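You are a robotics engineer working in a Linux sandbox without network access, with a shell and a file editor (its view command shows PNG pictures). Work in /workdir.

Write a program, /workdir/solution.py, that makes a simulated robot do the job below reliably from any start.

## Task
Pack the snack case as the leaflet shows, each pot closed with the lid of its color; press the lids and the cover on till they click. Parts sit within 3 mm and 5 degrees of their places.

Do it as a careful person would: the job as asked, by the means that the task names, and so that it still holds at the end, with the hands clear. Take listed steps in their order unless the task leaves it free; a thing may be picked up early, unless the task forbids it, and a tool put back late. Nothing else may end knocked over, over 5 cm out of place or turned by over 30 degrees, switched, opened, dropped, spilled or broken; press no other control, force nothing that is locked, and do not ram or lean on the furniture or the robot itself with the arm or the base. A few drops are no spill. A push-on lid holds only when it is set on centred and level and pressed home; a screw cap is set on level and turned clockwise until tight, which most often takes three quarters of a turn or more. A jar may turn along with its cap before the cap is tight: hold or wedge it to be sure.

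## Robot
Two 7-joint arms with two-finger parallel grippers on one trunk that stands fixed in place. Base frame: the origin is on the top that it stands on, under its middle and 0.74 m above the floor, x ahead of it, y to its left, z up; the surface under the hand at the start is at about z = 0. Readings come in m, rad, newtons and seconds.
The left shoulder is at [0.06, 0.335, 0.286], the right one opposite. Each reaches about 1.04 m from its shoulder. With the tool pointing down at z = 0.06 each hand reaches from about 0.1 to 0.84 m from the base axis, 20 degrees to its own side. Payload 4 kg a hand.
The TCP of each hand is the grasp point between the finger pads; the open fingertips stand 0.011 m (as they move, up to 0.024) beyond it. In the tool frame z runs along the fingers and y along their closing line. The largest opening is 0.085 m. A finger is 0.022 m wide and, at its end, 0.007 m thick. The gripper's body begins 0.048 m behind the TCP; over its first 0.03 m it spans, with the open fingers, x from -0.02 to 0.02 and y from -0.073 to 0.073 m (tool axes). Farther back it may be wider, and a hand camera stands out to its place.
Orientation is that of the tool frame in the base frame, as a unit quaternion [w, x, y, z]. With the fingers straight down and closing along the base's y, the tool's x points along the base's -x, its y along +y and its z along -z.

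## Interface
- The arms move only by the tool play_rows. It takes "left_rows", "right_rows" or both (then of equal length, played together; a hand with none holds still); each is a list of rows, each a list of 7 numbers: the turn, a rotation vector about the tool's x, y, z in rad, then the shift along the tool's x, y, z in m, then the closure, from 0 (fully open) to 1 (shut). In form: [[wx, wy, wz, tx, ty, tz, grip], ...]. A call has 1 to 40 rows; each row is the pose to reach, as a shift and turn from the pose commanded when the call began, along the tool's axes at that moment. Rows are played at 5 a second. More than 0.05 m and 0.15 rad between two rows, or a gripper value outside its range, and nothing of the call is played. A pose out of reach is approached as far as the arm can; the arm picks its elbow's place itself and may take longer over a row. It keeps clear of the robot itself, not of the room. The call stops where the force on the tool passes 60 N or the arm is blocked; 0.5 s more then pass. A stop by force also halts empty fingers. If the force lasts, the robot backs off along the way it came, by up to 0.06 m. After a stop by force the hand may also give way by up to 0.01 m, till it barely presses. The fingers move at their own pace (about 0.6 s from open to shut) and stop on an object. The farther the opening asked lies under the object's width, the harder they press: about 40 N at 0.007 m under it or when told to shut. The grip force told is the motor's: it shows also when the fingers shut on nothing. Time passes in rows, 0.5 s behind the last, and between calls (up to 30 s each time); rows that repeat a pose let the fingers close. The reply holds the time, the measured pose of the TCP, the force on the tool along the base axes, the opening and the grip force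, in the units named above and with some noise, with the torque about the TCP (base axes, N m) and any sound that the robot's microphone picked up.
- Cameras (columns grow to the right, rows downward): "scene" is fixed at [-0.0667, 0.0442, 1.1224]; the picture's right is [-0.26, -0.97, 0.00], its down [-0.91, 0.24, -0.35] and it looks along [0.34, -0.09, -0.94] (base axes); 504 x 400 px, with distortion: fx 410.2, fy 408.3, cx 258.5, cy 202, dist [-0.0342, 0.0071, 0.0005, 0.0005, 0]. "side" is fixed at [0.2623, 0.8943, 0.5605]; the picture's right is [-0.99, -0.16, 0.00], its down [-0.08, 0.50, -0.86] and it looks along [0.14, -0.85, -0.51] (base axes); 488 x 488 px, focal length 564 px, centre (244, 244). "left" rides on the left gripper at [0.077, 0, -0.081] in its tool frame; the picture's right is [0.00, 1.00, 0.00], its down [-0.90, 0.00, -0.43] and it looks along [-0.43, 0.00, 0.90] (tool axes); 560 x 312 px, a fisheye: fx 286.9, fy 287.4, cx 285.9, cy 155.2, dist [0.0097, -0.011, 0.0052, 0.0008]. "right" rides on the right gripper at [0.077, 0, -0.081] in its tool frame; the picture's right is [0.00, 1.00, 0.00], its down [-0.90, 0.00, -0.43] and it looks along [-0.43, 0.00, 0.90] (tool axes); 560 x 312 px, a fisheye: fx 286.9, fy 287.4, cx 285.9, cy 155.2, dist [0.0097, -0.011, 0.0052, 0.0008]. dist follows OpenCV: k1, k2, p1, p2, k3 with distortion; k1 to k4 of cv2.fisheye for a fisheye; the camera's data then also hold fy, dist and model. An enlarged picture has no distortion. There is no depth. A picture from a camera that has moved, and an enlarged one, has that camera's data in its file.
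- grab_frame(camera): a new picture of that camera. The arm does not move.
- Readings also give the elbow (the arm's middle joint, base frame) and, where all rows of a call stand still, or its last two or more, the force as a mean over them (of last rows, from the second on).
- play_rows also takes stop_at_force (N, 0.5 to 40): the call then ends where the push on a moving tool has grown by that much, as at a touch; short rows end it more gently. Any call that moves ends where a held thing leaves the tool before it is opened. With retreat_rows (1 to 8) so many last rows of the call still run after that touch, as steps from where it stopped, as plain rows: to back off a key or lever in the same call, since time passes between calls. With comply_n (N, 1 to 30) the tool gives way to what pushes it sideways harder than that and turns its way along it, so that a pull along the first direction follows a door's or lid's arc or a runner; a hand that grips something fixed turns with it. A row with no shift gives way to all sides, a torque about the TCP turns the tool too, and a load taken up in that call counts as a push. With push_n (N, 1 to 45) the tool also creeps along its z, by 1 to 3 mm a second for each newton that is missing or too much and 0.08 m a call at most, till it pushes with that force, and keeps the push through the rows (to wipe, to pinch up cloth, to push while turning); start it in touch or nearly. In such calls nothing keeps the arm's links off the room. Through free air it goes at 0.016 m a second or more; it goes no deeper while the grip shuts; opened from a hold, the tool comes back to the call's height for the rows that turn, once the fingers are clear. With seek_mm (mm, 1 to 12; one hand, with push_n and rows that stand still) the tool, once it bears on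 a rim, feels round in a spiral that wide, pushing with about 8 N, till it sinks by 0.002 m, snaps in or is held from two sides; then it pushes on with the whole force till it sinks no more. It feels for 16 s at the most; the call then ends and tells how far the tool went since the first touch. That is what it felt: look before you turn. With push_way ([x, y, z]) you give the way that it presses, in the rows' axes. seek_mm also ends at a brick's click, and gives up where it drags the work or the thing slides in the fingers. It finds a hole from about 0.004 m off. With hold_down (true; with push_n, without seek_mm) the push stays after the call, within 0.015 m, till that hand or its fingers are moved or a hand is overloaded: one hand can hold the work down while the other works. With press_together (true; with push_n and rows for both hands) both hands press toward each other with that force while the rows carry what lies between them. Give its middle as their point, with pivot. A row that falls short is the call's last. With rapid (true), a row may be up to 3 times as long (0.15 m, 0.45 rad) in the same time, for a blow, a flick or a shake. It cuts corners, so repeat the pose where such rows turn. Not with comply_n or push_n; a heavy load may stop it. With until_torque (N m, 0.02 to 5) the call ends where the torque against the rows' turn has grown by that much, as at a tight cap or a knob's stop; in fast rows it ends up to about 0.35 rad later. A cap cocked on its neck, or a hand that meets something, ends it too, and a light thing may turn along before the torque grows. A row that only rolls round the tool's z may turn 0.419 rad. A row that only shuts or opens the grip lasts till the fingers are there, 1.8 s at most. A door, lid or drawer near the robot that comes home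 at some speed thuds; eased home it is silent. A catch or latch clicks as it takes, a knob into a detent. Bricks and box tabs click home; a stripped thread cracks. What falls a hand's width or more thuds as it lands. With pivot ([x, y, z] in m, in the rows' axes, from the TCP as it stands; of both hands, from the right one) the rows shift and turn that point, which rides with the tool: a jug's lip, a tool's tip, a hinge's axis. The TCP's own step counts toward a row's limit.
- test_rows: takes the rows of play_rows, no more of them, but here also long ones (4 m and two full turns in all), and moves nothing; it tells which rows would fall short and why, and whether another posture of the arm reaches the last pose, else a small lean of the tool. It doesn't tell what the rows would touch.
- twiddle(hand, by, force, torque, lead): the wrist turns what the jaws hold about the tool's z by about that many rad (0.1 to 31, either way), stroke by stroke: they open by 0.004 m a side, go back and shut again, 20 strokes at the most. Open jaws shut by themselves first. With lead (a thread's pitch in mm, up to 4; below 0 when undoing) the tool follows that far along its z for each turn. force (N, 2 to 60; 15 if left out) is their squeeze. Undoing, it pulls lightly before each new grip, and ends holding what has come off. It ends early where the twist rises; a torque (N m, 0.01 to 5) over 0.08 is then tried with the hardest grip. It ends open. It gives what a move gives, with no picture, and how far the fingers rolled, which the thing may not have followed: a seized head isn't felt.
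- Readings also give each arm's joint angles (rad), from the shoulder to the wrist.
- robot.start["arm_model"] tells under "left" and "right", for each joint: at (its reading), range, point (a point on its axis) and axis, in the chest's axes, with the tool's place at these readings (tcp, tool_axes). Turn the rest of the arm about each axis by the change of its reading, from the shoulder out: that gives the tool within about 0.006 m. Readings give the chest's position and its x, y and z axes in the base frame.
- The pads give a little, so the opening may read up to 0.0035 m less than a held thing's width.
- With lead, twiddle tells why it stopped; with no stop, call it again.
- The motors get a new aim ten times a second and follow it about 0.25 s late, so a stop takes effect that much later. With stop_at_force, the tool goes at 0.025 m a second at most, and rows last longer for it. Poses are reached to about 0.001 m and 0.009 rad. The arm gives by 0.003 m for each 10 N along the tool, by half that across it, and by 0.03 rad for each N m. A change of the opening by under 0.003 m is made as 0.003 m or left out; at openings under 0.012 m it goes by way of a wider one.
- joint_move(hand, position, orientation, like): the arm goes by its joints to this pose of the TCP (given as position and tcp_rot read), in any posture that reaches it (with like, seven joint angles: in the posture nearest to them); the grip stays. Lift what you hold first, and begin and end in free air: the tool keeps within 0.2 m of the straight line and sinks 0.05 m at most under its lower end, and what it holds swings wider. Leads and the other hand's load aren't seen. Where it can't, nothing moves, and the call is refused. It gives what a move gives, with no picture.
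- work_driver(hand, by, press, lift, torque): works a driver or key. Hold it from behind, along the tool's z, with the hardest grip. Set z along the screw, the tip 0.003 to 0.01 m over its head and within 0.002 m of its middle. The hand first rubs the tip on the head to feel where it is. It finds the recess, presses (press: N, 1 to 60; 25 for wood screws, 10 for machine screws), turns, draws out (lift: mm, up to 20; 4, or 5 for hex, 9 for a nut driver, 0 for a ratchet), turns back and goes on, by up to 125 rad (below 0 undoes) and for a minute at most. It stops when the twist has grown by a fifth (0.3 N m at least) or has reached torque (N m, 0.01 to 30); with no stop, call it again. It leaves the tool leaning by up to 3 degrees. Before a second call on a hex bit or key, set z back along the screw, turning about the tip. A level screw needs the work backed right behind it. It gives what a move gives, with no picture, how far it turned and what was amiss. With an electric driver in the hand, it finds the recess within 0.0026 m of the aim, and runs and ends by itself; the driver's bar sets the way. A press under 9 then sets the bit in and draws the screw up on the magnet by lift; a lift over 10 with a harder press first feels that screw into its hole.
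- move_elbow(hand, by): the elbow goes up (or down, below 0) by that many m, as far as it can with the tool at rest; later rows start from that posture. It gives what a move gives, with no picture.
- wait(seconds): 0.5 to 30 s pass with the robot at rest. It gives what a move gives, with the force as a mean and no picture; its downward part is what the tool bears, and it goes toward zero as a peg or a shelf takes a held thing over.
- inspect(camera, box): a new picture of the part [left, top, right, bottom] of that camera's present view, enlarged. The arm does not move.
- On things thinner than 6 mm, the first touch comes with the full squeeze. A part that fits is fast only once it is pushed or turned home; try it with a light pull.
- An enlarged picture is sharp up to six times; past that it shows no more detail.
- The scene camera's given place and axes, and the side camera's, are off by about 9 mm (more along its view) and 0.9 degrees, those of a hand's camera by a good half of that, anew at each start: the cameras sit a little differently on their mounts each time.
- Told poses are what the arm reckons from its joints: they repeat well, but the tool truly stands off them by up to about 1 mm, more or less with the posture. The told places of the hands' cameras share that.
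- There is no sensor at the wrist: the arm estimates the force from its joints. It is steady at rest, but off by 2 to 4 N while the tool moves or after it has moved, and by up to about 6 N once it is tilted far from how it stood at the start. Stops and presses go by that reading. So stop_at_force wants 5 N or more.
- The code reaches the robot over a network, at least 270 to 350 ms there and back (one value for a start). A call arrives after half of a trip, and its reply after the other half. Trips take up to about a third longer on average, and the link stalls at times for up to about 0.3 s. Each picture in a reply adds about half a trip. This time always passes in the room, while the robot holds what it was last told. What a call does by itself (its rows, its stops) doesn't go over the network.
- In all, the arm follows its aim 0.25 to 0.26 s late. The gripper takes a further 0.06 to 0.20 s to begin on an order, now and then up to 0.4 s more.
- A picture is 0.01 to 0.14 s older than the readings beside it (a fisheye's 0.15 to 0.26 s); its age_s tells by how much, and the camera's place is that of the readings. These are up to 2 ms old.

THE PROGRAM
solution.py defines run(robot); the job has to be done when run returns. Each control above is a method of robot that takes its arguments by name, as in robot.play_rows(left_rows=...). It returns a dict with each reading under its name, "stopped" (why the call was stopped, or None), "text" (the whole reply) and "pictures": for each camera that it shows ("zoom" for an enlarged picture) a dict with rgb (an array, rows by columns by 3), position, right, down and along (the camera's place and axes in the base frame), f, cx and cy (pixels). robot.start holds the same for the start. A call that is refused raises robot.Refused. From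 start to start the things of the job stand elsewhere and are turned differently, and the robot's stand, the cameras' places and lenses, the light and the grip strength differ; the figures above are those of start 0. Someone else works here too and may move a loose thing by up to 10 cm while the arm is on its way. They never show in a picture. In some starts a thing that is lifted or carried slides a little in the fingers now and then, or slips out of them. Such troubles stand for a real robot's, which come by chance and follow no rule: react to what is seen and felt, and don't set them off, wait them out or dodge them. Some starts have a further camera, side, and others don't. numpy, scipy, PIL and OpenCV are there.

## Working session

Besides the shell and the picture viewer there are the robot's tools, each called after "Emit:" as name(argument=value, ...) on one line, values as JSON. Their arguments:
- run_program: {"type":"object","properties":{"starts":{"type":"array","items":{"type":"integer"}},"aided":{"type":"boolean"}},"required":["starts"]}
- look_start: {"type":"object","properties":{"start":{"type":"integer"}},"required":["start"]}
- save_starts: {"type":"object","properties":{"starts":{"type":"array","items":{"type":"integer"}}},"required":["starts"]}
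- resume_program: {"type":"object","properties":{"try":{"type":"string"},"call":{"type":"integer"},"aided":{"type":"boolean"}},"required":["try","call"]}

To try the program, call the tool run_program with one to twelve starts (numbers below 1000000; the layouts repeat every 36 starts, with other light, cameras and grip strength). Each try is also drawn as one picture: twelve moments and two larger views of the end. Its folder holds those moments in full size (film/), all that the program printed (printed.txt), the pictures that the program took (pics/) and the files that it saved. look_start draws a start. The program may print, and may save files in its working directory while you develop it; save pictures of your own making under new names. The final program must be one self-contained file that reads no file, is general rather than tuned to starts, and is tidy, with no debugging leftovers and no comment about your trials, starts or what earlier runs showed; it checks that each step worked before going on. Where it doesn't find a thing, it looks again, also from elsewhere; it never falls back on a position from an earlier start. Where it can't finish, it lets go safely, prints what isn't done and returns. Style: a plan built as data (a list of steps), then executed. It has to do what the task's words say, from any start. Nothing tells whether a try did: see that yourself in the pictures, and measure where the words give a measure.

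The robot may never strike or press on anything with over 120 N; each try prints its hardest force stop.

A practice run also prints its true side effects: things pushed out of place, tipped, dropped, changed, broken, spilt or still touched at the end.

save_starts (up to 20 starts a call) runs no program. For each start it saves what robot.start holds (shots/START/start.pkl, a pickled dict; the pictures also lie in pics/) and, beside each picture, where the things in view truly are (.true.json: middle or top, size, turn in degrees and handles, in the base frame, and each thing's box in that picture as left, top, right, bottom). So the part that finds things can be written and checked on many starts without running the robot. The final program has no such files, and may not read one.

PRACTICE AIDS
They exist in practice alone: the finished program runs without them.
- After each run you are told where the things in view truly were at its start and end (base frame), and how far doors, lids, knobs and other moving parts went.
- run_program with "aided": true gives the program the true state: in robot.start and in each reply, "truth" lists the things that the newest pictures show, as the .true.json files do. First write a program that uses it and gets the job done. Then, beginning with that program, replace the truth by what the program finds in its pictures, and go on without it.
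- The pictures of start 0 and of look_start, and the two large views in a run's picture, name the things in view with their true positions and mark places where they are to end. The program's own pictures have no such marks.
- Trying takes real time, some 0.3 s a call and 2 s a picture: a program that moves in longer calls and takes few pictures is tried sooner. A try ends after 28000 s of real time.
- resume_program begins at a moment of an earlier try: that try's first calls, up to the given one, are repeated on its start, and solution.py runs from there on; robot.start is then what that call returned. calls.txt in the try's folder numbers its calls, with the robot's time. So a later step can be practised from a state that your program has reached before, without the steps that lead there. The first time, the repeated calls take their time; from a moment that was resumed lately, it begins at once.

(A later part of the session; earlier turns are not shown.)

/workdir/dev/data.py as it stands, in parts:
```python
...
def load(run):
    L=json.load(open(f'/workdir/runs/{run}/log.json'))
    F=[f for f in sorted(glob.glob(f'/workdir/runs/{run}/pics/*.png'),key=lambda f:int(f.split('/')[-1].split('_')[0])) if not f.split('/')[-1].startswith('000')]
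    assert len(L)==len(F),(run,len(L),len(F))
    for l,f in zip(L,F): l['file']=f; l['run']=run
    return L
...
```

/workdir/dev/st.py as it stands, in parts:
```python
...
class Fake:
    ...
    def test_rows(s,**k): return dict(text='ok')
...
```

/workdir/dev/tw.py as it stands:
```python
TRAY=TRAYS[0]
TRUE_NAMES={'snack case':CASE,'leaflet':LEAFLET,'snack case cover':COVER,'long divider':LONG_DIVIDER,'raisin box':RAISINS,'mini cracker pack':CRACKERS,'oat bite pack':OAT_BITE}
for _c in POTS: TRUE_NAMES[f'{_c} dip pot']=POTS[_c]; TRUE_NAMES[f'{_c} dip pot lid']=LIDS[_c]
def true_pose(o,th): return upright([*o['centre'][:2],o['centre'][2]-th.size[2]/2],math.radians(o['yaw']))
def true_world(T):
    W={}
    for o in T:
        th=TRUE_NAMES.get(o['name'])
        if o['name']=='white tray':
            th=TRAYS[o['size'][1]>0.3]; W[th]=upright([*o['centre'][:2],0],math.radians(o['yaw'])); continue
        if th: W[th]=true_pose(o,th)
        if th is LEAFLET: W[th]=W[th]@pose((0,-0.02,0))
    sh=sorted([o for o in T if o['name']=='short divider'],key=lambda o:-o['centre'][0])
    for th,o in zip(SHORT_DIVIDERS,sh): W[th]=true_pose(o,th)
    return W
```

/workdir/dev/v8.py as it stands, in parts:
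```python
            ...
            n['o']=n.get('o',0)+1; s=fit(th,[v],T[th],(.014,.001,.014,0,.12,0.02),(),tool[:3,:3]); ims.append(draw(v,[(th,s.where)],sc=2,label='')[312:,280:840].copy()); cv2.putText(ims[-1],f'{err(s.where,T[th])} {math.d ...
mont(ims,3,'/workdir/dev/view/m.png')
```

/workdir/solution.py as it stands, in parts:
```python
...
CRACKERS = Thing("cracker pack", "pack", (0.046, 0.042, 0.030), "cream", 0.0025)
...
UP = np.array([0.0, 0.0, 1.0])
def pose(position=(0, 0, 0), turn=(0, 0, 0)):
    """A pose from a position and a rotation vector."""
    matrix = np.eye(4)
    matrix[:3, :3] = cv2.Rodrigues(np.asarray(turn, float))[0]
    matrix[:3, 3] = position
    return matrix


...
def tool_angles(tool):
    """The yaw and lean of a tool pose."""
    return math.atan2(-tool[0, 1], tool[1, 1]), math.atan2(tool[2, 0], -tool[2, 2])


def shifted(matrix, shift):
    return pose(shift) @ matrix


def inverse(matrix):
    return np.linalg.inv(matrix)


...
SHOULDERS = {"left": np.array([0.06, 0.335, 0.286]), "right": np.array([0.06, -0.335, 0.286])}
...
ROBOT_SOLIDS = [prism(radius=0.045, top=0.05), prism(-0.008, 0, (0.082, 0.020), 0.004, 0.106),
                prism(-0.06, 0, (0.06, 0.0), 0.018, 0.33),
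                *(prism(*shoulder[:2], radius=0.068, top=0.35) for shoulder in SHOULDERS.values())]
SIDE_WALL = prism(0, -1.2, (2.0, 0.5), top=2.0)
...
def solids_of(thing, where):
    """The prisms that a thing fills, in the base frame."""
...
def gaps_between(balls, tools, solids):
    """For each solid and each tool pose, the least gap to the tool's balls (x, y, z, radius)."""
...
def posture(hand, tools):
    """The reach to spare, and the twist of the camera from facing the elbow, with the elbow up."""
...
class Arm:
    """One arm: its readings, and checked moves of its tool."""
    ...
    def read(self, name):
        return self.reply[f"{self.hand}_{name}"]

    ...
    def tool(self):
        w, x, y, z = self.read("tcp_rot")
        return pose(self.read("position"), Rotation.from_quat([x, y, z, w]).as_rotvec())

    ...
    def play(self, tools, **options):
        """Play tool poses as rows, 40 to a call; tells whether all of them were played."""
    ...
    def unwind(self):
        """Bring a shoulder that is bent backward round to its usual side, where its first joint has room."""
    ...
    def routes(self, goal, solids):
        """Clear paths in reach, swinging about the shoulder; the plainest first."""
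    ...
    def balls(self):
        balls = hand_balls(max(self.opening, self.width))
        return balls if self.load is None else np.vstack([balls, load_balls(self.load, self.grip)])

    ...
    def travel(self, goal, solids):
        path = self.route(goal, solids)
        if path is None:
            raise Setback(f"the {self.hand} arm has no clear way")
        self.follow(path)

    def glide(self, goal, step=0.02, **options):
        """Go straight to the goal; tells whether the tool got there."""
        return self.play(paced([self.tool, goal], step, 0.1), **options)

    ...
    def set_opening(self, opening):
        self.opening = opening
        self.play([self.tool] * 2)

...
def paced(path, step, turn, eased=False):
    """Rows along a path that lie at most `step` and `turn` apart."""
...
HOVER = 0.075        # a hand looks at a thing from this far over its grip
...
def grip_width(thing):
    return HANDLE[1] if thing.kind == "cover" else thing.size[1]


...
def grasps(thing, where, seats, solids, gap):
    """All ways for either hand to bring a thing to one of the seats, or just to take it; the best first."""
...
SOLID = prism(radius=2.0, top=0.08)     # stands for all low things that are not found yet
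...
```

```bash
cd /workdir; cat > dev/mp.py <<'EOF'
"""mp.py RUN NUM...: montage of a run's own pictures by file number"""
import sys,glob,cv2,numpy as np
run=sys.argv[1]; ims=[]
for n in sys.argv[2:]:
    f=glob.glob(f'/workdir/runs/{run}/pics/{int(n):03d}_*.png')[0]
    im=cv2.resize(cv2.imread(f),(420,234),interpolation=cv2.INTER_AREA); cv2.putText(im,f.split('/')[-1][:-4],(4,14),0,0.5,(0,0,255),1); ims.append(im)
while len(ims)%3: ims.append(ims[0]*0)
cv2.imwrite('/workdir/dev/view/m.png',np.vstack([np.hstack(ims[i:i+3]) for i in range(0,len(ims),3)]))
EOF
python3 dev/mp.py 046_start123 392 394 403 406 409 416 418 428 429 442 443 457 475 478 481; cat runs/046_start123/pics/392_right.json | head -c 600; ls runs/046_start123/pics | grep -c png; grep -c "grab\|insp" runs/046_start123/calls.txt
```

```text
{"position": [0.2833, 0.2642, 0.1943], "right": [0.999, -0.0451, -0.0013], "down": [-0.04, -0.899, 0.4362], "along": [-0.0208, -0.4357, -0.8999], "f": 286.9, "cx": 285.9, "cy": 155.2, "fy": 287.4, "dist": [0.0097, -0.011, 0.0052, 0.0008], "model": "fisheye", "age_s": 0.231}211
207
```

View /workdir/dev/view/m.png

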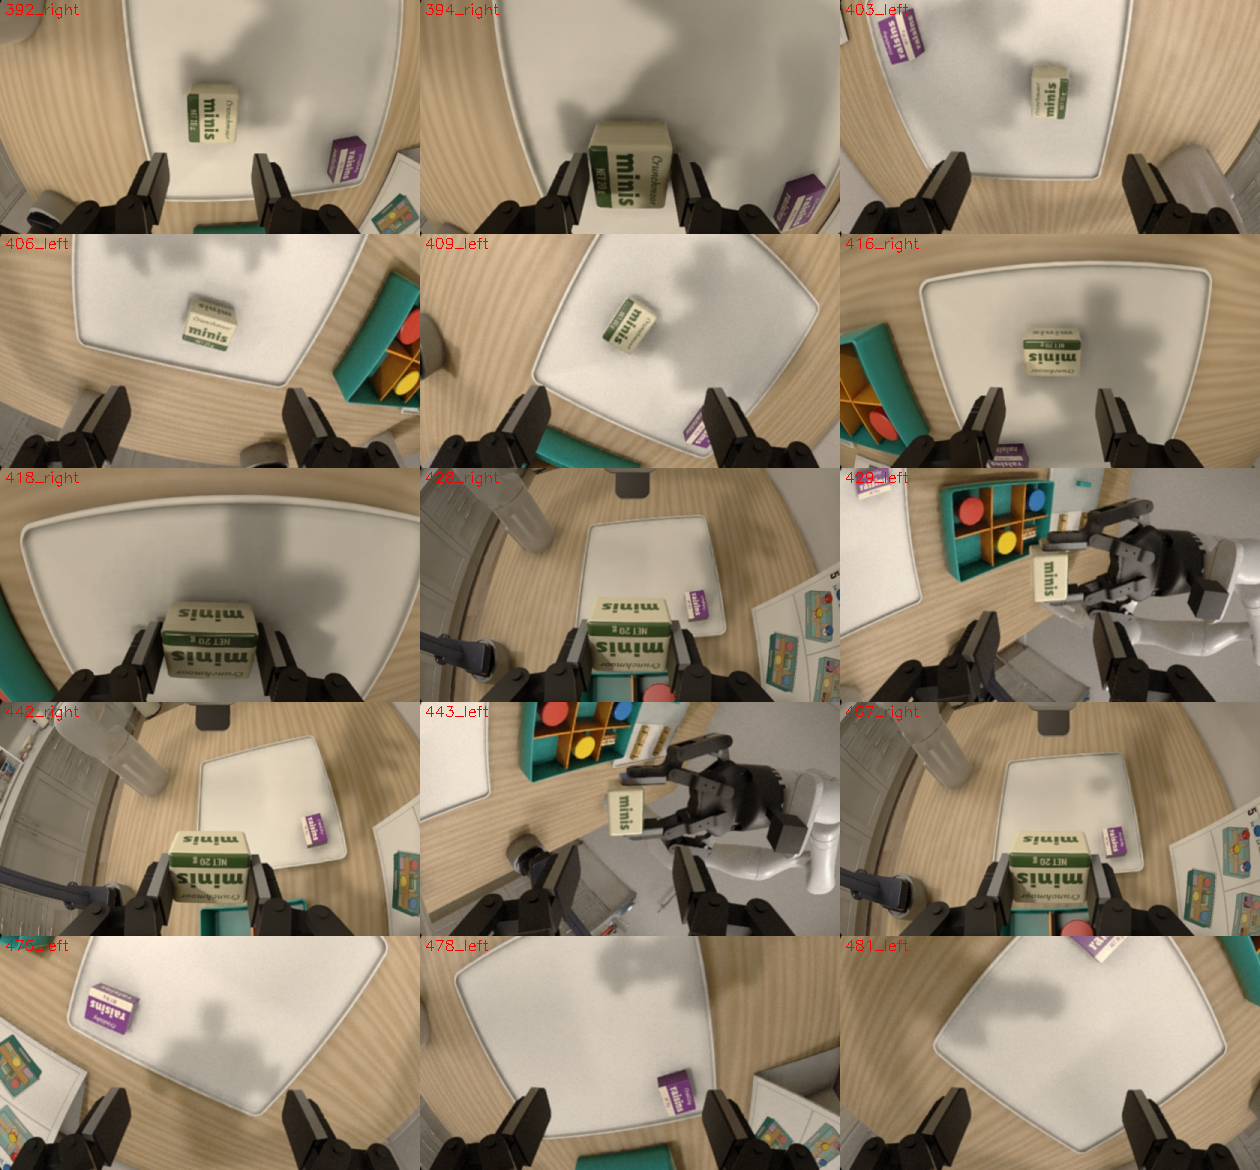

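```bash
cd /workdir; python3 - <<'EOF'
import pickle,glob
L=pickle.load(open(sorted(glob.glob('runs/036_*/rec.pkl'))[0],'rb'))
seen=set()
for n,k,r in L:
    if n not in seen and isinstance(r,dict):
        seen.add(n); print(n,[x for x in r if not x.startswith('right')]); print('   ',repr(r['text'][:150]))
EOF
python3 - <<'EOF'
# every cracker/oat hold in the recorded dev runs: force and width through the hold
import pickle,glob,os,numpy as np
rows=[]
for f in sorted(glob.glob('/workdir/runs/0[23]*/rec.pkl')):
    L=pickle.load(open(f,'rb'))
    for h in('left','right'):
        cur=None
        for n,k,r in L:
            if not isinstance(r,dict) or f'{h}_grip_width' not in r: continue
            if n=='play_rows' and f'{h}_rows' in k:
                ask=85*(1-k[f'{h}_rows'][-1][6])
                if abs(ask-36.5)<0.12:
                    if cur is None: cur=[]; rows.append((f.split('/')[-2],h,cur))
                else: cur=None
            if cur is not None: cur.append((r[f'{h}_gripper_force'],42-1000*r[f'{h}_grip_width']))
for name,h,c in rows[-70:]:
    c=np.array(c)
    print(name[1:].replace('_start','/'),h[0],len(c),f'{c[0,0]:.0f}/{c[0,1]:.1f}',f'F{c[1:,0].min(initial=99):.0f}-{c[1:,0].max(initial=0):.0f}',f'd{c[:,1].min():.1f}-{c[:,1].max():.1f}',end=' | ')
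EOF
```

```text
start ['stopped', 'text', 't', 'left_position', 'left_tcp_rot', 'left_wrist_force', 'left_torque', 'left_grip_width', 'left_gripper_force', 'left_joint angles', 'left_elbow', 'chest position', 'chest axes', 'truth', 'pictures', 'arm_model']
    't: 0.0\nleft_position: [0.4521, 0.0822, 0.265]\nleft_tcp_rot: [0.0, 0.0, 1.0, 0.0]\nleft_wrist_force: [0.0, 0.0, 0.0]\nleft_torque: [0.0, 0.0, 0.0]\nleft_g'
test_rows ['stopped', 'text', 'every row is in reach', 'truth', 'pictures']
    'every row is in reach'
play_rows ['stopped', 'text', 't', 'left_position', 'left_tcp_rot', 'left_wrist_force', 'left_torque', 'left_grip_width', 'left_gripper_force', 'left_joint angles', 'left_elbow', 'chest position', 'chest axes', 'truth', 'pictures']
    't: 9.1\nleft_position: [0.452, 0.0822, 0.265]\nleft_tcp_rot: [0.0, 0.0, 1.0, 0.0]\nleft_wrist_force: [0.0, 0.4, 0.4]\nleft_torque: [-0.05, -0.01, 0.03]\nle'
grab_frame ['stopped', 'text', 'taken', 'truth', 'pictures']
    'taken'
inspect ['stopped', 'text', '1.64 times; it has an f, cx and cy of its own', 'truth', 'pictures']
    '1.64 times; it has an f, cx and cy of its own'
28/32 l 11 11/2.2 F11-12 d2.2-2.2 | 28/4 l 12 9/2.6 F7-8 d2.6-2.6 | 28/5 l 11 10/2.5 F10-10 d2.5-2.5 | 28/7 l 10 8/2.1 F8-9 d2.1-2.1 | 28/8 r 13 8/3.2 F7-8 d3.2-3.2 | 28/9 r 9 11/2.5 F10-11 d2.5-2.5 | 29/51 r 8 10/1.8 F10-11 d1.8-2.2 | 29/52 l 11 12/2.8 F9-11 d2.8-3.2 | 29/55 r 11 12/2.9 F11-12 d2.9-2.9 | 29/56 l 11 10/2.4 F9-10 d2.4-2.4 | 29/57 l 11 11/2.5 F11-12 d2.5-2.5 | 29/58 l 10 9/2.4 F10-10 d2.4-2.4 | 29/59 l 11 10/2.3 F9-11 d2.3-2.3 | 29/60 l 10 8/1.8 F8-9 d1.8-1.8 | 29/62 l 11 9/2.5 F8-9 d2.5-2.5 | 29/63 l 11 8/2.5 F7-8 d2.5-2.5 | 29/64 r 9 8/2.3 F0-9 d2.3-5.7 | 30/65 l 2 9/2.8 F9-9 d2.8-2.8 | 30/65 l 1 0/5.1 F99-0 d5.1-5.1 | 30/65 l 11 7/2.4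 F6-8 d2.4-2.4 | 30/66 r 11 10/2.4 F10-11 d2.4-2.4 | 30/67 l 2 10/2.4 F10-10 d2.4-2.4 | 30/67 l 14 0/5.9 F0-0 d5.9-5.9 | 30/67 r 8 14/0.9 F9-10 d0.9-2.8 | 30/67 r 11 9/2.8 F9-10 d2.8-2.8 | 30/89 l 10 9/2.8 F8-9 d2.8-2.8 | 32/54 l 2 11/2.5 F10-10 d2.5-2.5 | 32/54 l 7 0/4.8 F0-0 d4.8-5.1 | 32/54 l 8 14/2.5 F11-12 d2.5-2.9 | 32/54 l 11 8/2.9 F8-8 d2.9-2.9 | 32/54 r 8 15/1.5 F11-11 d1.5-2.9 | 32/71 r 9 9/2.3 F8-9 d2.3-3.0 | 32/72 l 2 12/3.6 F12-12 d3.6-3.6 | 32/72 l 2 0/5.1 F0-0 d5.1-5.1 | 32/72 r 8 17/1.5 F8-10 d1.5-3.6 | 32/72 r 12 8/3.6 F8-9 d3.6-3.6 | 32/74 l 9 11/3.3 F10-10 d3.3-3.6 | 32/78 l 27 11/2.4 F10-12 d2.4-2.4 | 32/78 r 2 9/2.4 F9-9 d2.4-2.4 | 32/78 r 6 0/5.6 F0-0 d5.6-5.6 | 33/100 r 9 10/2.4 F9-9 d2.0-2.4 | 33/101 l 18 10/3.6 F9-11 d3.6-3.6 | 33/101 l 11 9/3.6 F8-9 d3.6-3.6 | 33/102 r 12 15/3.2 F13-14 d3.2-3.2 | 33/103 l 12 11/3.6 F10-11 d3.6-3.6 | 33/104 l 12 10/2.8 F10-10 d2.8-2.8 | 33/105 r 9 9/2.4 F9-10 d2.4-2.4 | 33/106 r 10 9/2.8 F9-10 d2.4-2.8 | 33/107 l 11 9/3.2 F8-9 d3.2-3.2 | 33/107 l 12 8/3.2 F7-8 d3.2-3.2 | 33/108 l 4 7/3.0 F0-7 d3.0-5.5 | 33/108 l 10 7/3.0 F7-8 d3.0-3.0 | 33/109 l 1 0/5.2 F99-0 d5.2-5.2 | 33/109 l 9 10/3.3 F0-0 d3.3-5.2 | 33/109 r 8 10/3.3 F5-6 d3.3-4.4 | 33/110 l 11 11/2.4 F10-11 d2.4-2.4 | 33/110 l 11 9/2.9 F9-10 d2.4-2.9 | 33/111 l 1 0/5.6 F99-0 d5.6-5.6 | 33/111 l 1 0/5.6 F99-0 d5.6-5.6 | 33/111 l 1 2/5.2 F99-0 d5.2-5.2 | 33/111 l 1 2/4.8 F99-0 d4.8-4.8 | 33/111 l 1 2/5.2 F99-0 d5.2-5.2 | 33/111 l 1 0/5.2 F99-0 d5.2-5.2 | 33/111 l 1 2/4.8 F99-0 d4.8-4.8 | 33/111 l 1 2/5.6 F99-0 d5.6-5.6 | 33/111 l 1 2/4.8 F99-0 d4.8-4.8 | 33/111 l 1 2/4.8 F99-0 d4.8-4.8 | 33/111 l 1 2/5.2 F99-0 d5.2-5.2 | 33/111 l 1 2/4.8 F99-0 d4.8-4.8 | 33/111 l 1 1/5.6 F99-0 d5.6-5.6 | 
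```

```bash
cd /workdir; cat > dev/sq7.py <<'EOF'


def run(robot):
    arms={h:Arm(robot,h) for h in SHOULDERS}; W=true_world(robot.start['truth'])
    S=lambda *skip: np.vstack([solids_of(k,v) for k,v in W.items() if k not in skip]+[ROBOT_SOLIDS])
    for a in arms.values(): a.unwind()
    for a in list(arms.values())[::-1]: a.travel(a.rest,S())
    th=CRACKERS; at=W[th]
    w=grip_width(th); g=grasps(th,at,[at],S(CRACKERS),0.004)[0]; a=arms[g.hand]
    take=at@inverse(g.grip); a.opening=w+0.008
    a.travel(shifted(take,UP*HOVER),S())
    out=[]
    for n in range(8):
        a.set_opening(w+0.008); a.set_opening(w-0.001); out.append(f"{a.read('gripper_force'):.1f}/{1000*(w-a.width):.1f}")
    print('free',*out)
    a.set_opening(w+0.008); a.glide(take,0.01)
    for sq,count in SQ:
        out=[]; zero=0
        for n in range(count):
            a.opening=w+0.008; at=take@pose((0,0.0007*(-1)**n,0)); a.play([at]*2)
            a.set_opening(w-sq/1000); f=a.read('gripper_force'); x='X'*bool(a.reply['stopped']); d=1000*(w-a.width)
            s=f"{f:.1f}{x}"
            if n%5==4:
                a.glide(shifted(at,UP*0.03)); s+=f"/{d:.1f}^{a.read('gripper_force'):.1f}"+'X'*bool(a.reply['stopped']); a.glide(at,0.01)
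            else: a.reply=robot.wait(seconds=0.5)
            zero=zero+1 if f<0.4 else 0
            out.append(s)
            if zero>3: break
        print(sq,*out)
    a.set_opening(w+0.008); a.glide(shifted(take,UP*HOVER))
EOF
(cat src/*.py dev/tw.py; echo "SQ=((0.6,10),(0.9,30),(1.2,30))"; cat dev/sq7.py) > solution.py; python3 -m py_compile solution.py
```

```text
(no output)
```

Emit:
run_program(starts=[109,111,123], aided=true)

```text
start 109: the program ran to its end; ended at 517 s after 250 calls; force stops 0; side effects: case crackers broken; picture: runs/047_start109/film.png
truly, at the start (base frame, m): snack case middle [0.361, -0.099, 0.028], turned -92.0 degrees; long divider middle [0.297, -0.404, 0.03], turned -90.0 degrees; short divider middle [0.257, -0.404, 0.03], turned -90.0 degrees; short divider middle [0.217, -0.403, 0.03], turned -90.0 degrees; red dip pot middle [0.36, 0.223, 0.023], turned -89.0 degrees; yellow dip pot middle [0.361, 0.138, 0.023], turned -89.0 degrees; blue dip pot middle [0.321, 0.299, 0.023], turned -6.0 degrees; raisin box middle [0.448, 0.194, 0.016], turned -113.0 degrees; mini cracker pack middle [0.45, 0.28, 0.02], turned 148.0 degrees; oat bite pack middle [0.171, 0.111, 0.01], turned 52.0 degrees; red dip pot lid middle [0.218, 0.032, 0.006], turned 152.0 degrees; yellow dip pot lid middle [0.269, 0.155, 0.011], turned 109.0 degrees; blue dip pot lid middle [0.225, -0.157, 0.006], turned -70.0 degrees; snack case cover middle [0.406, -0.404, 0.02], turned -90.0 degrees; leaflet middle [0.637, -0.084, 0.133], turned -88.0 degrees; white tray middle [0.36, 0.223, 0.006], turned -89.0 degrees
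truly, at the end (base frame, m): snack case middle [0.361, -0.099, 0.028], turned -92.0 degrees; long divider middle [0.297, -0.404, 0.03], turned -90.0 degrees; short divider middle [0.257, -0.404, 0.03], turned -90.0 degrees; short divider middle [0.217, -0.403, 0.03], turned -90.0 degrees; red dip pot middle [0.363, 0.225, 0.023], turned -89.0 degrees; yellow dip pot middle [0.364, 0.14, 0.023], turned -89.0 degrees; blue dip pot middle [0.324, 0.301, 0.023], turned -6.0 degrees; raisin box middle [0.451, 0.196, 0.016], turned -113.0 degrees; mini cracker pack middle [0.448, 0.273, 0.016], turned 149.0 degrees; oat bite pack middle [0.171, 0.111, 0.01], turned 52.0 degrees; red dip pot lid middle [0.218, 0.032, 0.006], turned 152.0 degrees; yellow dip pot lid middle [0.272, 0.157, 0.011], turned 109.0 degrees; blue dip pot lid middle [0.225, -0.157, 0.006], turned -70.0 degrees; snack case cover middle [0.406, -0.404, 0.02], turned -90.0 degrees; white tray middle [0.363, 0.225, 0.006], turned -89.0 degrees; white tray middle [0.342, -0.404, 0.012], turned -90.0 degrees
free 0.0/0.7 0.1/0.7 0.1/0.7 0.1/0.7 0.1/0.7 0.1/0.7 0.1/0.7 0.2/0.7
0.6 0.7 1.2 1.3 0.4 0.3/0.1^0.1 5.5 1.0X 2.2 0.6X 3.1/-0.9^0.3X
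0.9 1.7 2.7 1.9 2.8 3.6/-1.5^0.2X 4.4 6.2 4.2 0.0X 2.1/-2.8^0.2 3.4 3.1 0.1X 2.7 2.8/-3.1^0.1 2.7 3.3 1.7 2.8 3.2/-3.1^0.4 4.2 3.3 3.5 2.7 2.2/-2.8^0.1 3.1 2.9 2.2 1.6 2.0/-3.6^0.4
1.2 3.4 0.9X 3.9 2.2 2.5/-2.8^0.3 4.0 4.2 0.2X 2.2 2.0/-3.1^0.4 3.5 3.5 0.1X 2.6 2.5/-3.1^0.6 3.1 3.6 2.7 2.3 1.9/-2.8^0.2 3.0 3.7 3.4 2.9 2.0/-2.5^0.1 2.1 1.5 0.6X 2.6 2.7/-2.5^0.1

start 111: the program ran to its end; ended at 325 s after 240 calls; force stops 0; side effects: none; picture: runs/047_start111/film.png
truly, at the start (base frame, m): snack case middle [0.355, -0.04, 0.028], turned -90.0 degrees; long divider middle [0.303, -0.33, 0.03], turned -87.0 degrees; short divider middle [0.263, -0.332, 0.03], turned -87.0 degrees; short divider middle [0.223, -0.334, 0.03], turned -87.0 degrees; red dip pot middle [0.365, 0.25, 0.023], turned -88.0 degrees; yellow dip pot middle [0.102, 0.139, 0.018], turned 2.0 degrees; blue dip pot middle [0.362, 0.335, 0.023], turned -88.0 degrees; raisin box middle [0.48, 0.206, 0.016], turned 101.0 degrees; mini cracker pack middle [0.23, -0.004, 0.015], turned 96.0 degrees; oat bite pack middle [0.483, 0.438, 0.01], turned 158.0 degrees; red dip pot lid middle [0.337, 0.438, 0.006], turned 22.0 degrees; yellow dip pot lid middle [0.254, 0.356, 0.011], turned -136.0 degrees; blue dip pot lid middle [0.335, 0.174, 0.011], turned 127.0 degrees; snack case cover middle [0.411, -0.323, 0.02], turned -87.0 degrees; leaflet middle [0.641, -0.079, 0.133], turned -91.0 degrees; white tray middle [0.365, 0.25, 0.006], turned -88.0 degrees
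truly, at the end (base frame, m): snack case middle [0.355, -0.04, 0.028], turned -90.0 degrees; long divider middle [0.303, -0.33, 0.03], turned -87.0 degrees; short divider middle [0.263, -0.332, 0.03], turned -87.0 degrees; short divider middle [0.223, -0.334, 0.03], turned -87.0 degrees; red dip pot middle [0.365, 0.25, 0.023], turned -88.0 degrees; yellow dip pot middle [0.102, 0.139, 0.018], turned 2.0 degrees; blue dip pot middle [0.362, 0.335, 0.023], turned -88.0 degrees; raisin box middle [0.48, 0.206, 0.016], turned 101.0 degrees; mini cracker pack middle [0.23, -0.005, 0.015], turned 96.0 degrees; oat bite pack middle [0.483, 0.438, 0.01], turned 158.0 degrees; red dip pot lid middle [0.337, 0.438, 0.006], turned 22.0 degrees; yellow dip pot lid middle [0.254, 0.356, 0.011], turned -136.0 degrees; blue dip pot lid middle [0.335, 0.174, 0.011], turned 127.0 degrees; snack case cover middle [0.411, -0.323, 0.02], turned -87.0 degrees; white tray middle [0.365, 0.25, 0.006], turned -88.0 degrees; white tray middle [0.347, -0.327, 0.012], turned -87.0 degrees
free 0.0/0.8 0.1/0.8 0.1/0.8 0.0/0.8 0.0/0.8 0.0/0.8 0.0/0.8 0.0/0.8
0.6 0.9 0.3 0.9 0.2 0.1/0.0^0.0 0.0 0.1
0.9 1.2 0.7 0.4 1.1 0.8/0.4^1.1 1.0 0.7 1.3 0.6 1.0/0.0^0.9 0.1 1.6 0.9 0.9 0.8/0.8^1.1 0.7 0.5 0.0 1.1 1.3/0.4^1.5 1.0 0.6 0.9 0.7 0.2/0.0^0.8 1.5 0.7 0.6 1.2 1.5/0.8^1.3
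1.2 0.6 1.8 0.9 1.0 2.0/0.8^1.4 1.4 0.7 0.9 1.5 1.1/0.4^0.9 1.4 1.1 0.5 1.4 1.2/0.8^1.1 0.3 1.6 1.5 1.0 1.8/0.8^1.6 0.9 0.6 1.8 1.3 0.5/0.4^0.5 1.3 1.3 0.5 1.8 1.2/0.8^1.0

start 123: the program ran to its end; ended at 352 s after 250 calls; force stops 0; side effects: none; picture: runs/047_start123/film.png
truly, at the start (base frame, m): snack case middle [0.327, -0.117, 0.028], turned -88.0 degrees; long divider middle [0.299, -0.409, 0.03], turned -91.0 degrees; short divider middle [0.259, -0.408, 0.03], turned -91.0 degrees; short divider middle [0.219, -0.407, 0.03], turned -91.0 degrees; red dip pot middle [0.345, 0.205, 0.023], turned -90.0 degrees; yellow dip pot middle [0.254, 0.253, 0.023], turned -96.0 degrees; blue dip pot middle [0.602, 0.239, 0.018], turned 47.0 degrees; raisin box middle [0.433, 0.12, 0.016], turned -85.0 degrees; mini cracker pack middle [0.279, 0.188, 0.02], turned -93.0 degrees; oat bite pack middle [0.466, -0.036, 0.01], turned 122.0 degrees; red dip pot lid middle [0.031, 0.204, 0.006], turned 125.0 degrees; yellow dip pot lid middle [0.372, 0.276, 0.011], turned -97.0 degrees; blue dip pot lid middle [0.129, -0.004, 0.006], turned -82.0 degrees; snack case cover middle [0.408, -0.411, 0.02], turned -91.0 degrees; white tray middle [0.344, -0.41, 0.012], turned -91.0 degrees; leaflet middle [0.638, -0.1, 0.133], turned -90.0 degrees
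truly, at the end (base frame, m): snack case middle [0.327, -0.117, 0.028], turned -88.0 degrees; long divider middle [0.299, -0.409, 0.03], turned -91.0 degrees; short divider middle [0.259, -0.408, 0.03], turned -91.0 degrees; short divider middle [0.219, -0.407, 0.03], turned -91.0 degrees; red dip pot middle [0.345, 0.205, 0.023], turned -90.0 degrees; yellow dip pot middle [0.254, 0.253, 0.023], turned -96.0 degrees; blue dip pot middle [0.602, 0.239, 0.018], turned 47.0 degrees; raisin box middle [0.433, 0.12, 0.016], turned -85.0 degrees; mini cracker pack middle [0.278, 0.191, 0.02], turned -93.0 degrees; oat bite pack middle [0.466, -0.036, 0.01], turned 122.0 degrees; red dip pot lid middle [0.031, 0.204, 0.006], turned 125.0 degrees; yellow dip pot lid middle [0.372, 0.276, 0.011], turned -97.0 degrees; blue dip pot lid middle [0.129, -0.004, 0.006], turned -82.0 degrees; snack case cover middle [0.408, -0.411, 0.02], turned -91.0 degrees; white tray middle [0.345, 0.205, 0.006], turned -90.0 degrees
free 0.0/0.8 0.0/0.8 0.0/0.8 0.0/0.8 0.1/0.8 0.1/0.8 0.0/0.8 0.0/0.8
0.6 0.8 0.3 0.4 0.1 0.2/0.0^0.3 0.5 0.2 0.2 0.1 0.1/0.0^0.0
0.9 1.5 0.8 0.6 1.0 1.0/0.4^1.1 1.1 1.2 1.0 1.6 0.9/0.4^0.6 0.6 1.2 1.0 1.4 0.4/0.0^0.2 1.3 0.5 0.7 1.1 1.1/0.8^1.1 0.7 0.6 1.1 1.0 0.6/0.4^0.9 0.7 0.6 1.5 0.8 0.7/0.4^1.0
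1.2 1.8 1.1 0.9 1.8 0.5/0.4^1.0 0.5 1.8 1.2 0.7 1.5/0.8^1.3 0.8 0.6 1.8 1.4 1.0/0.4^0.3 1.8 1.2 1.7 2.1 1.3/0.4^1.3 0.8 2.0 1.4 0.5 1.9/0.8^1.6 1.3 1.0 1.5 1.7 1.1/0.4^0.4
```

```bash
cd /workdir; cat > dev/stuck.py <<'EOF'


def run(robot):
    robot.start['pictures']={h:robot.grab_frame(camera=h)['pictures'][h] for h in SHOULDERS}
    arms={h:Arm(robot,h) for h in SHOULDERS}; a=arms['left']
    print(np.round(a.tool[:3,3],3),np.round(tool_angles(a.tool),2),a.read('joint angles'),a.read('elbow'),'twist',a.twist,posture('left',[a.tool]))
    solids=np.vstack([[SOLID],ROBOT_SOLIDS,SIDE_WALL,arms['right'].solids()])
    print('gaps',np.round(gaps_between(a.balls(),[a.tool],solids).ravel(),3))
    R=list(a.routes(a.rest,solids)); print(len(R),'routes')
    for path in R[:4]+R[4::6][:6]:
        rows=paced([a.tool,*path],0.06,0.35); picks=np.unique(np.linspace(0,len(rows)-1,40).round().astype(int))
        print(len(rows),robot.test_rows(**a.rows([rows[i] for i in picks]))['text'][:260])
EOF
cat src/*.py dev/stuck.py > solution.py; tail -5 runs/046_start123/calls.txt; python3 - <<'EOF'
import glob,json
for f in sorted(glob.glob('/workdir/runs/046_start123/pics/*.json')):
    n=int(f.split('/')[-1][:3])
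    if n>=475:
        j=json.load(open(f)); p=j['position']; a=j['along']; s=-p[2]/a[2]
        print(f"{n}{f.split('_')[-1][0]}({p[0]+s*a[0]:.2f},{p[1]+s*a[1]:.2f})",end=' ')
EOF
```

```text
813 2135.1 s grab_frame
814 2151.8 s test_rows
815 2153.7 s play_rows
816 2154.2 s test_rows
817 2156.1 s play_rows
475l(0.43,0.24) 478l(0.39,0.18) 481l(0.37,0.25) 485l(0.39,0.17) 491l(0.39,0.26) 494l(0.19,0.20) 497l(-0.15,0.34) 500l(-0.12,0.27) 503l(-0.17,0.26) 509l(0.43,0.24) 512l(0.39,0.18) 515l(0.37,0.24) 519l(0.39,0.18) 525l(0.39,0.26) 528l(0.19,0.20) 534r(0.45,0.00) 537r(0.45,0.00) 544l(-0.13,0.25) 548l(-0.12,0.32) 551l(-0.19,0.31) 555l(0.64,0.36) 561l(0.12,0.39) 564l(0.40,0.60) 570r(0.16,-0.18) 573r(0.39,-0.26) 576r(0.64,-0.38) 579r(0.10,-0.42) 582r(0.40,-0.60) 589l(0.43,0.24) 592l(0.39,0.18) 595l(0.37,0.24) 598l(0.39,0.17) 605l(0.39,0.26) 608l(0.19,0.20) 611l(-0.15,0.33) 614l(-0.12,0.27) 617l(-0.17,0.26) 622l(0.43,0.24) 625l(0.39,0.18) 629l(0.37,0.24) 632l(0.39,0.18) 638l(0.39,0.25) 641l(0.18,0.20) 644l(-0.15,0.35) 647l(-0.12,0.28) 650l(-0.17,0.27) 654l(-0.14,0.27) 657l(-0.12,0.22) 660l(-0.18,0.25) 665l(0.43,0.24) 668l(0.39,0.18) 671l(0.37,0.24) 675l(0.39,0.18) 681l(0.39,0.26) 684l(0.18,0.20) 687l(-0.15,0.34) 690l(-0.12,0.28) 693l(-0.17,0.27) 696l(-0.12,0.21) 699l(-0.15,0.27) 702l(-0.17,0.20) 708l(0.43,0.24) 711l(0.39,0.18) 714l(0.37,0.24) 717l(0.39,0.17) 723l(0.39,0.25) 726l(0.19,0.20) 730l(-0.16,0.31) 734l(-0.12,0.26) 737l(-0.17,0.23) 742l(0.43,0.24) 745l(0.39,0.18) 748l(0.37,0.24) 751l(0.39,0.17) 758l(0.39,0.26) 761l(0.19,0.20) 764l(-0.15,0.35) 767l(-0.12,0.28) 770l(-0.17,0.27) 775l(0.43,0.24) 778l(0.39,0.18) 781l(0.37,0.24) 785l(0.39,0.18) 791l(0.39,0.26) 794l(0.19,0.20) 797l(-0.15,0.34) 800l(-0.12,0.27) 803l(-0.17,0.26) 808l(0.43,0.24) 811l(0.39,0.18) 814l(0.37,0.25)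 818l(0.39,0.17) 824l(0.39,0.26) 827l(0.19,0.20) 830l(-0.14,0.34) 833l(-0.11,0.28) 836l(-0.17,0.26) 839l(-0.12,0.21) 842l(-0.15,0.26) 845l(-0.17,0.19) 850l(0.43,0.24) 854l(0.39,0.18) 857l(0.37,0.24) 860l(0.39,0.18) 866l(0.39,0.26) 869l(0.19,0.20) 873l(-0.15,0.34) 876l(-0.12,0.28) 879l(-0.18,0.27) 
```

Emit:
resume_program(try="046_start123", call=800)

```text
start 123: the program ran to its end; ended at 2117 s after 12 calls; force stops 0; side effects: case crackers broken; picture: runs/048_start123/film.png
truly, at the start (base frame, m): snack case middle [0.327, -0.117, 0.028], turned -88.0 degrees; long divider middle [0.299, -0.409, 0.03], turned -91.0 degrees; short divider middle [0.259, -0.408, 0.03], turned -91.0 degrees; short divider middle [0.219, -0.407, 0.03], turned -91.0 degrees; red dip pot middle [0.345, 0.205, 0.023], turned -90.0 degrees; yellow dip pot middle [0.254, 0.253, 0.023], turned -96.0 degrees; blue dip pot middle [0.602, 0.239, 0.018], turned 47.0 degrees; raisin box middle [0.433, 0.12, 0.016], turned -85.0 degrees; mini cracker pack middle [0.279, 0.188, 0.02], turned -93.0 degrees; oat bite pack middle [0.466, -0.036, 0.01], turned 122.0 degrees; red dip pot lid middle [0.031, 0.204, 0.006], turned 125.0 degrees; yellow dip pot lid middle [0.372, 0.276, 0.011], turned -97.0 degrees; blue dip pot lid middle [0.129, -0.004, 0.006], turned -82.0 degrees; snack case cover middle [0.408, -0.411, 0.02], turned -91.0 degrees; white tray middle [0.344, -0.41, 0.012], turned -91.0 degrees; leaflet middle [0.638, -0.1, 0.133], turned -90.0 degrees
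truly, at the end (base frame, m): snack case middle [0.328, -0.117, 0.028], turned -88.0 degrees; long divider middle [0.328, -0.118, 0.027], turned 92.0 degrees; short divider middle [0.326, -0.078, 0.027], turned -178.0 degrees; short divider middle [0.329, -0.158, 0.027], turned -178.0 degrees; red dip pot middle [0.365, -0.036, 0.024], turned -58.0 degrees; yellow dip pot middle [0.287, -0.12, 0.024], turned 102.0 degrees; blue dip pot middle [0.37, -0.198, 0.024], turned 18.0 degrees; raisin box middle [0.433, 0.12, 0.016], turned -85.0 degrees; mini cracker pack middle [0.336, -0.062, 0.063], turned -118.0 degrees; oat bite pack middle [0.288, -0.2, 0.016], turned -88.0 degrees; red dip pot lid middle [0.365, -0.036, 0.041], turned -52.0 degrees; yellow dip pot lid middle [0.287, -0.12, 0.041], turned 85.0 degrees; blue dip pot lid middle [0.37, -0.198, 0.041], turned -80.0 degrees; snack case cover middle [0.408, -0.411, 0.02], turned -91.0 degrees; white tray middle [0.345, 0.205, 0.006], turned -90.0 degrees; white tray middle [0.344, -0.41, 0.012], turned -91.0 degrees
[0.41  0.333 0.219] [-1.83 -0.05] [0.635, 0.265, 0.859, 1.944, -0.279, 1.065, -0.962] [0.1572, 0.2681, 0.6911] twist 4.3823241344001715 (array([0.05924859]), array([4.38232413]))
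gaps [0.128 1.    1.    1.    1.    1.    0.975 1.    1.    1.    1.    1.   ]
63 routes
7 every row is in reach
8 every row is in reach
7 every row is in reach
7 every row is in reach
8 every row is in reach
12 every row is in reach
14 every row is in reach
8 every row is in reach
10 every row is in reach
12 every row is in reach
```

```bash
cd /workdir; cp dev/final_046.py solution.py; grep -n "MAP\b" src/b_vision.py | head -20; grep -n -A42 "^def patches" src/b_vision.py; grep -n -A48 "^def candidates" src/b_vision.py
```

```text
381:MAP = np.stack(np.meshgrid(np.arange(-0.2, 0.75, MAP_STEP), np.arange(-0.8, 0.8, MAP_STEP), [0.0]), -1)[:, :, 0]
411:    points = MAP + UP * (lift + {"cover": 0.028, "tray": 0.008}.get(thing.kind, 0.7 * thing.size[2] + 0.003))
413:    votes, sight = np.zeros(MAP.shape[:2]), np.full(MAP.shape[:2], 1e-6)
420:            votes[outside(other, where, MAP) < 0.06] = 0
424:            votes[outside(other, where, MAP) < (0.025 if where[2, 3] > FLOOR + 0.001 else 0.004)] = 0
428:            votes[outside(other, where, MAP) < 0.008] = 0
451:            for spot, yaw, match in zip(MAP[peaks][order], turned[peaks][order], best[peaks][order])]
456:    on_the_case = area & (outside(CASE, world[CASE], MAP) < 0.01) if CASE in world else False
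454:def patches(thing, views, world, area):
455-    """The likeliest patches of a fallen thing's colour, on the table or on top of the case."""
456-    on_the_case = area & (outside(CASE, world[CASE], MAP) < 0.01) if CASE in world else False
457-    found = colour_spots(thing, views, world, area) + colour_spots(thing, views, world, on_the_case, lift=0.04)
458-    return sorted(found, key=lambda patch: -patch.score)[:4]
459-
460-
461-def print_match(pack, views, where):
462-    """How well the lightness of a pack's top follows its print (a band along -y, the name, a plain head); -1 to 1."""
463-    rows = np.linspace(-0.44, 0.44, 23)
464-    pattern = np.interp(rows, (-0.29, -0.21, -0.12, 0.0, 0.12), (1.4, -0.6, 0.7, 0.7, -1.0))
465-    pattern = (pattern - pattern.mean()) / pattern.std() * (-1 if pack is CRACKERS else 1)
466-    points = apply(where, np.stack(np.meshgrid(np.linspace(-0.36, 0.36, 12), rows, [1.0]), -1)[:, :, 0] * pack.size)
467-    patches = [cv2.cvtColor(view.colours(points), cv2.COLOR_RGB2Lab)[..., 0] for view in views
468-               if view.sees(points).mean() > 0.7 and unit(view.eye - where[:3, 3]) @ where[:3, 2] > GRAZING]
469-    return max([np.mean(pattern * patch.mean(1)) / math.hypot(patch.std(), 8.0) for patch in patches] or [0])
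470-
471-
472-def read_print(pack, views, sighting):
473-    """Turn a pack's pose to suit its print; without its print it scores nothing."""
474-    ways = [sighting.where @ upright((0, 0, 0), turn) for turn in (0, math.pi)]
475-    matches = [print_match(pack, views, where) for where in ways]
476-    return Sighting(ways[np.argmax(matches)], sighting.score * ramp(max(matches), 0.4, 0.4), sighting.points)
477-
478-
479-def ends_share(divider, views, where, blocks):
480-    """How much the barer end of a divider has its colour; this tells the long one from the short ones."""
481-    along = np.outer((-1, 1), np.linspace(0.3, 0.46, 8)) * divider.size[0]
482-    ends = apply(where, along[..., None] * (1, 0, 0) + UP * 0.8 * divider.size[2])
483-    seen = np.array([view.sees(ends, blocks) for view in views])
484-    own = np.array([likeness(view.colours(ends), divider.colour) for view in views])
485-    return np.min((own * seen).sum((0, 2)) / np.maximum(seen.sum((0, 2)), 1))
486-
487-
488-def candidates(thing, views, world, area=True):
489-    """Upright poses in which the views might show a thing, the best first."""
490-    blocks = blocks_in(world, thing)
491-    turns = np.arange(6) * math.pi / 6 if thing.kind == "pack" else [0.0]
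492-    turn_spread = 0 if is_round(thing) else 0.3 if thing.kind in ("pack", "cover") else 0.06
493-    found = []
494-    for spot in colour_spots(thing, views, world, area):
495-        place = spot.where[:3, 3]
496-        for height, turn in itertools.product(resting_heights(thing, world, place), turns):
488:def candidates(thing, views, world, area=True):
489-    """Upright poses in which the views might show a thing, the best first."""
490-    blocks = blocks_in(world, thing)
491-    turns = np.arange(6) * math.pi / 6 if thing.kind == "pack" else [0.0]
492-    turn_spread = 0 if is_round(thing) else 0.3 if thing.kind in ("pack", "cover") else 0.06
493-    found = []
494-    for spot in colour_spots(thing, views, world, area):
495-        place = spot.where[:3, 3]
496-        for height, turn in itertools.product(resting_heights(thing, world, place), turns):
497-            guess = spot.where @ upright(UP * height, turn)
498-            near = sorted((view for view in views if view.share_of(thing, guess, blocks) > 0.3),
499-                          key=lambda view: np.linalg.norm(view.eye - place))[:4]
500-            sighting = fit(thing, near, guess, (0.02, 0.02, 0, 0, 0, turn_spread), blocks)
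501-            if near and thing.kind not in ("case", "tray"):
502-                sighting.score *= ramp(max(view.share_of(thing, sighting.where, blocks) for view in near), 0.65, 0.3)
503-            if thing.kind == "divider":
504-                sighting.score *= ramp(ends_share(thing, views, sighting.where, blocks), 0.2, 0.4)
505-            found.append(read_print(thing, near, sighting) if thing.kind == "pack" else sighting)
506-    return sorted(found, key=lambda sighting: -sighting.score)
507-
508-
509-# ---------------------------------------------------------------------------------
510-# Things that may have fallen over
511-# ---------------------------------------------------------------------------------
512-
513-UNSEEN_PRINT = 0.62     # a face that matches a pack's print less well is not its top
514-
515-
516-def corners_of(thing, where):
517-    return apply(where, np.array(list(itertools.product((-0.5, 0.5), (-0.5, 0.5), (0, 1)))) * thing.size)
518-
519-
520-def attitudes(thing, yaw):
521-    """Turns that come near to each way in which a thing may lie, but for half turns that keep its shape."""
522-    faces, yaws, (roll, pitch) = np.diag((1, 1, 0)) * math.pi / 2, np.arange(6) * math.pi / 6, (0.52, 0.52)
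523-    if thing.kind == "divider":
524-        faces, yaws, pitch = faces[::2], [0], 0.15
525-    elif thing.kind == "cover":
526-        faces, roll, pitch = faces[2:], 0.25, 0.25
527-    slants = [(0, 0, 0), (roll, 0, 0), (-roll, 0, 0), (0, pitch, 0), (0, -pitch, 0)]
528-    found = []
529-    for slant, face, turn in itertools.product(slants, faces, yaws):
530-        attitude = upright((0, 0, 0), yaw + turn) @ pose(turn=slant) @ pose(turn=face)
531-        if not (is_round(thing) and any(abs(attitude[:3, 2] @ other[:3, 2]) > 0.97 for other in found)):
532-            found.append(attitude)
533-    return found + [attitude @ pose(turn=(math.pi, 0, 0)) for attitude in found if thing.kind == "pot"]
534-
535-
536-def fit_freely(thing, views, guess, shift, blocks):
```

```bash
cd /workdir; python3 dev/mp.py 046_start123 494 497 500 534 537 570 573 457 458; grep -n "^def \|^class " src/b_vision.py
```

```text
12:def ramp(values, edge, width):
17:def likeness(rgb, colour):
30:def white_balance(pictures):
38:def camera_pose(picture):
43:class View:
85:def in_sight(eye, points, blocks):
97:def finger_blocks(tool, opening):
111:def body_blocks(tool):
117:def parts_of(thing):
132:def blocks_of(thing, where):
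155:def is_round(thing):
159:def box_edges(where, half, rounding, margin=0.0):
171:def edges_of(thing):
194:def outline(thing, where, eye):
215:class Trace:
239:def trace(view, thing, where, reach, blocks=()):
271:def joined(traces):
284:class Sighting:
290:def middle_of(thing, where):
294:def best_on_grid(edges, slopes, reach):
311:def fit(thing, views, guess, spread, blocks=(), axes=np.eye(3), riders=()):
341:def refit(thing, view, guess, spread, blocks, axes=np.eye(3), riders=()):
350:def calibrate(views, case):
384:def outside(thing, where, points):
390:def floor_at(world, point):
395:def resting_heights(thing, world, point):
404:def blocks_in(world, *but):
409:def colour_map(thing, views, world, lift):
432:def colour_spots(thing, views, world, area, lift=0.0):
454:def patches(thing, views, world, area):
461:def print_match(pack, views, where):
472:def read_print(pack, views, sighting):
479:def ends_share(divider, views, where, blocks):
488:def candidates(thing, views, world, area=True):
516:def corners_of(thing, where):
520:def attitudes(thing, yaw):
536:def fit_freely(thing, views, guess, shift, blocks):
543:def rim_match(thing, views, where, blocks):
552:def shows_filling(pot, views, where):
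559:def colour_share(thing, views, where):
567:def notch_contrast(divider, view, where):
577:def right_way_round(thing, views, sighting, blocks):
595:def levelled(thing, views, where, world):
606:def lying_anyhow(thing, views, world, spots, heights, hints=()):
```

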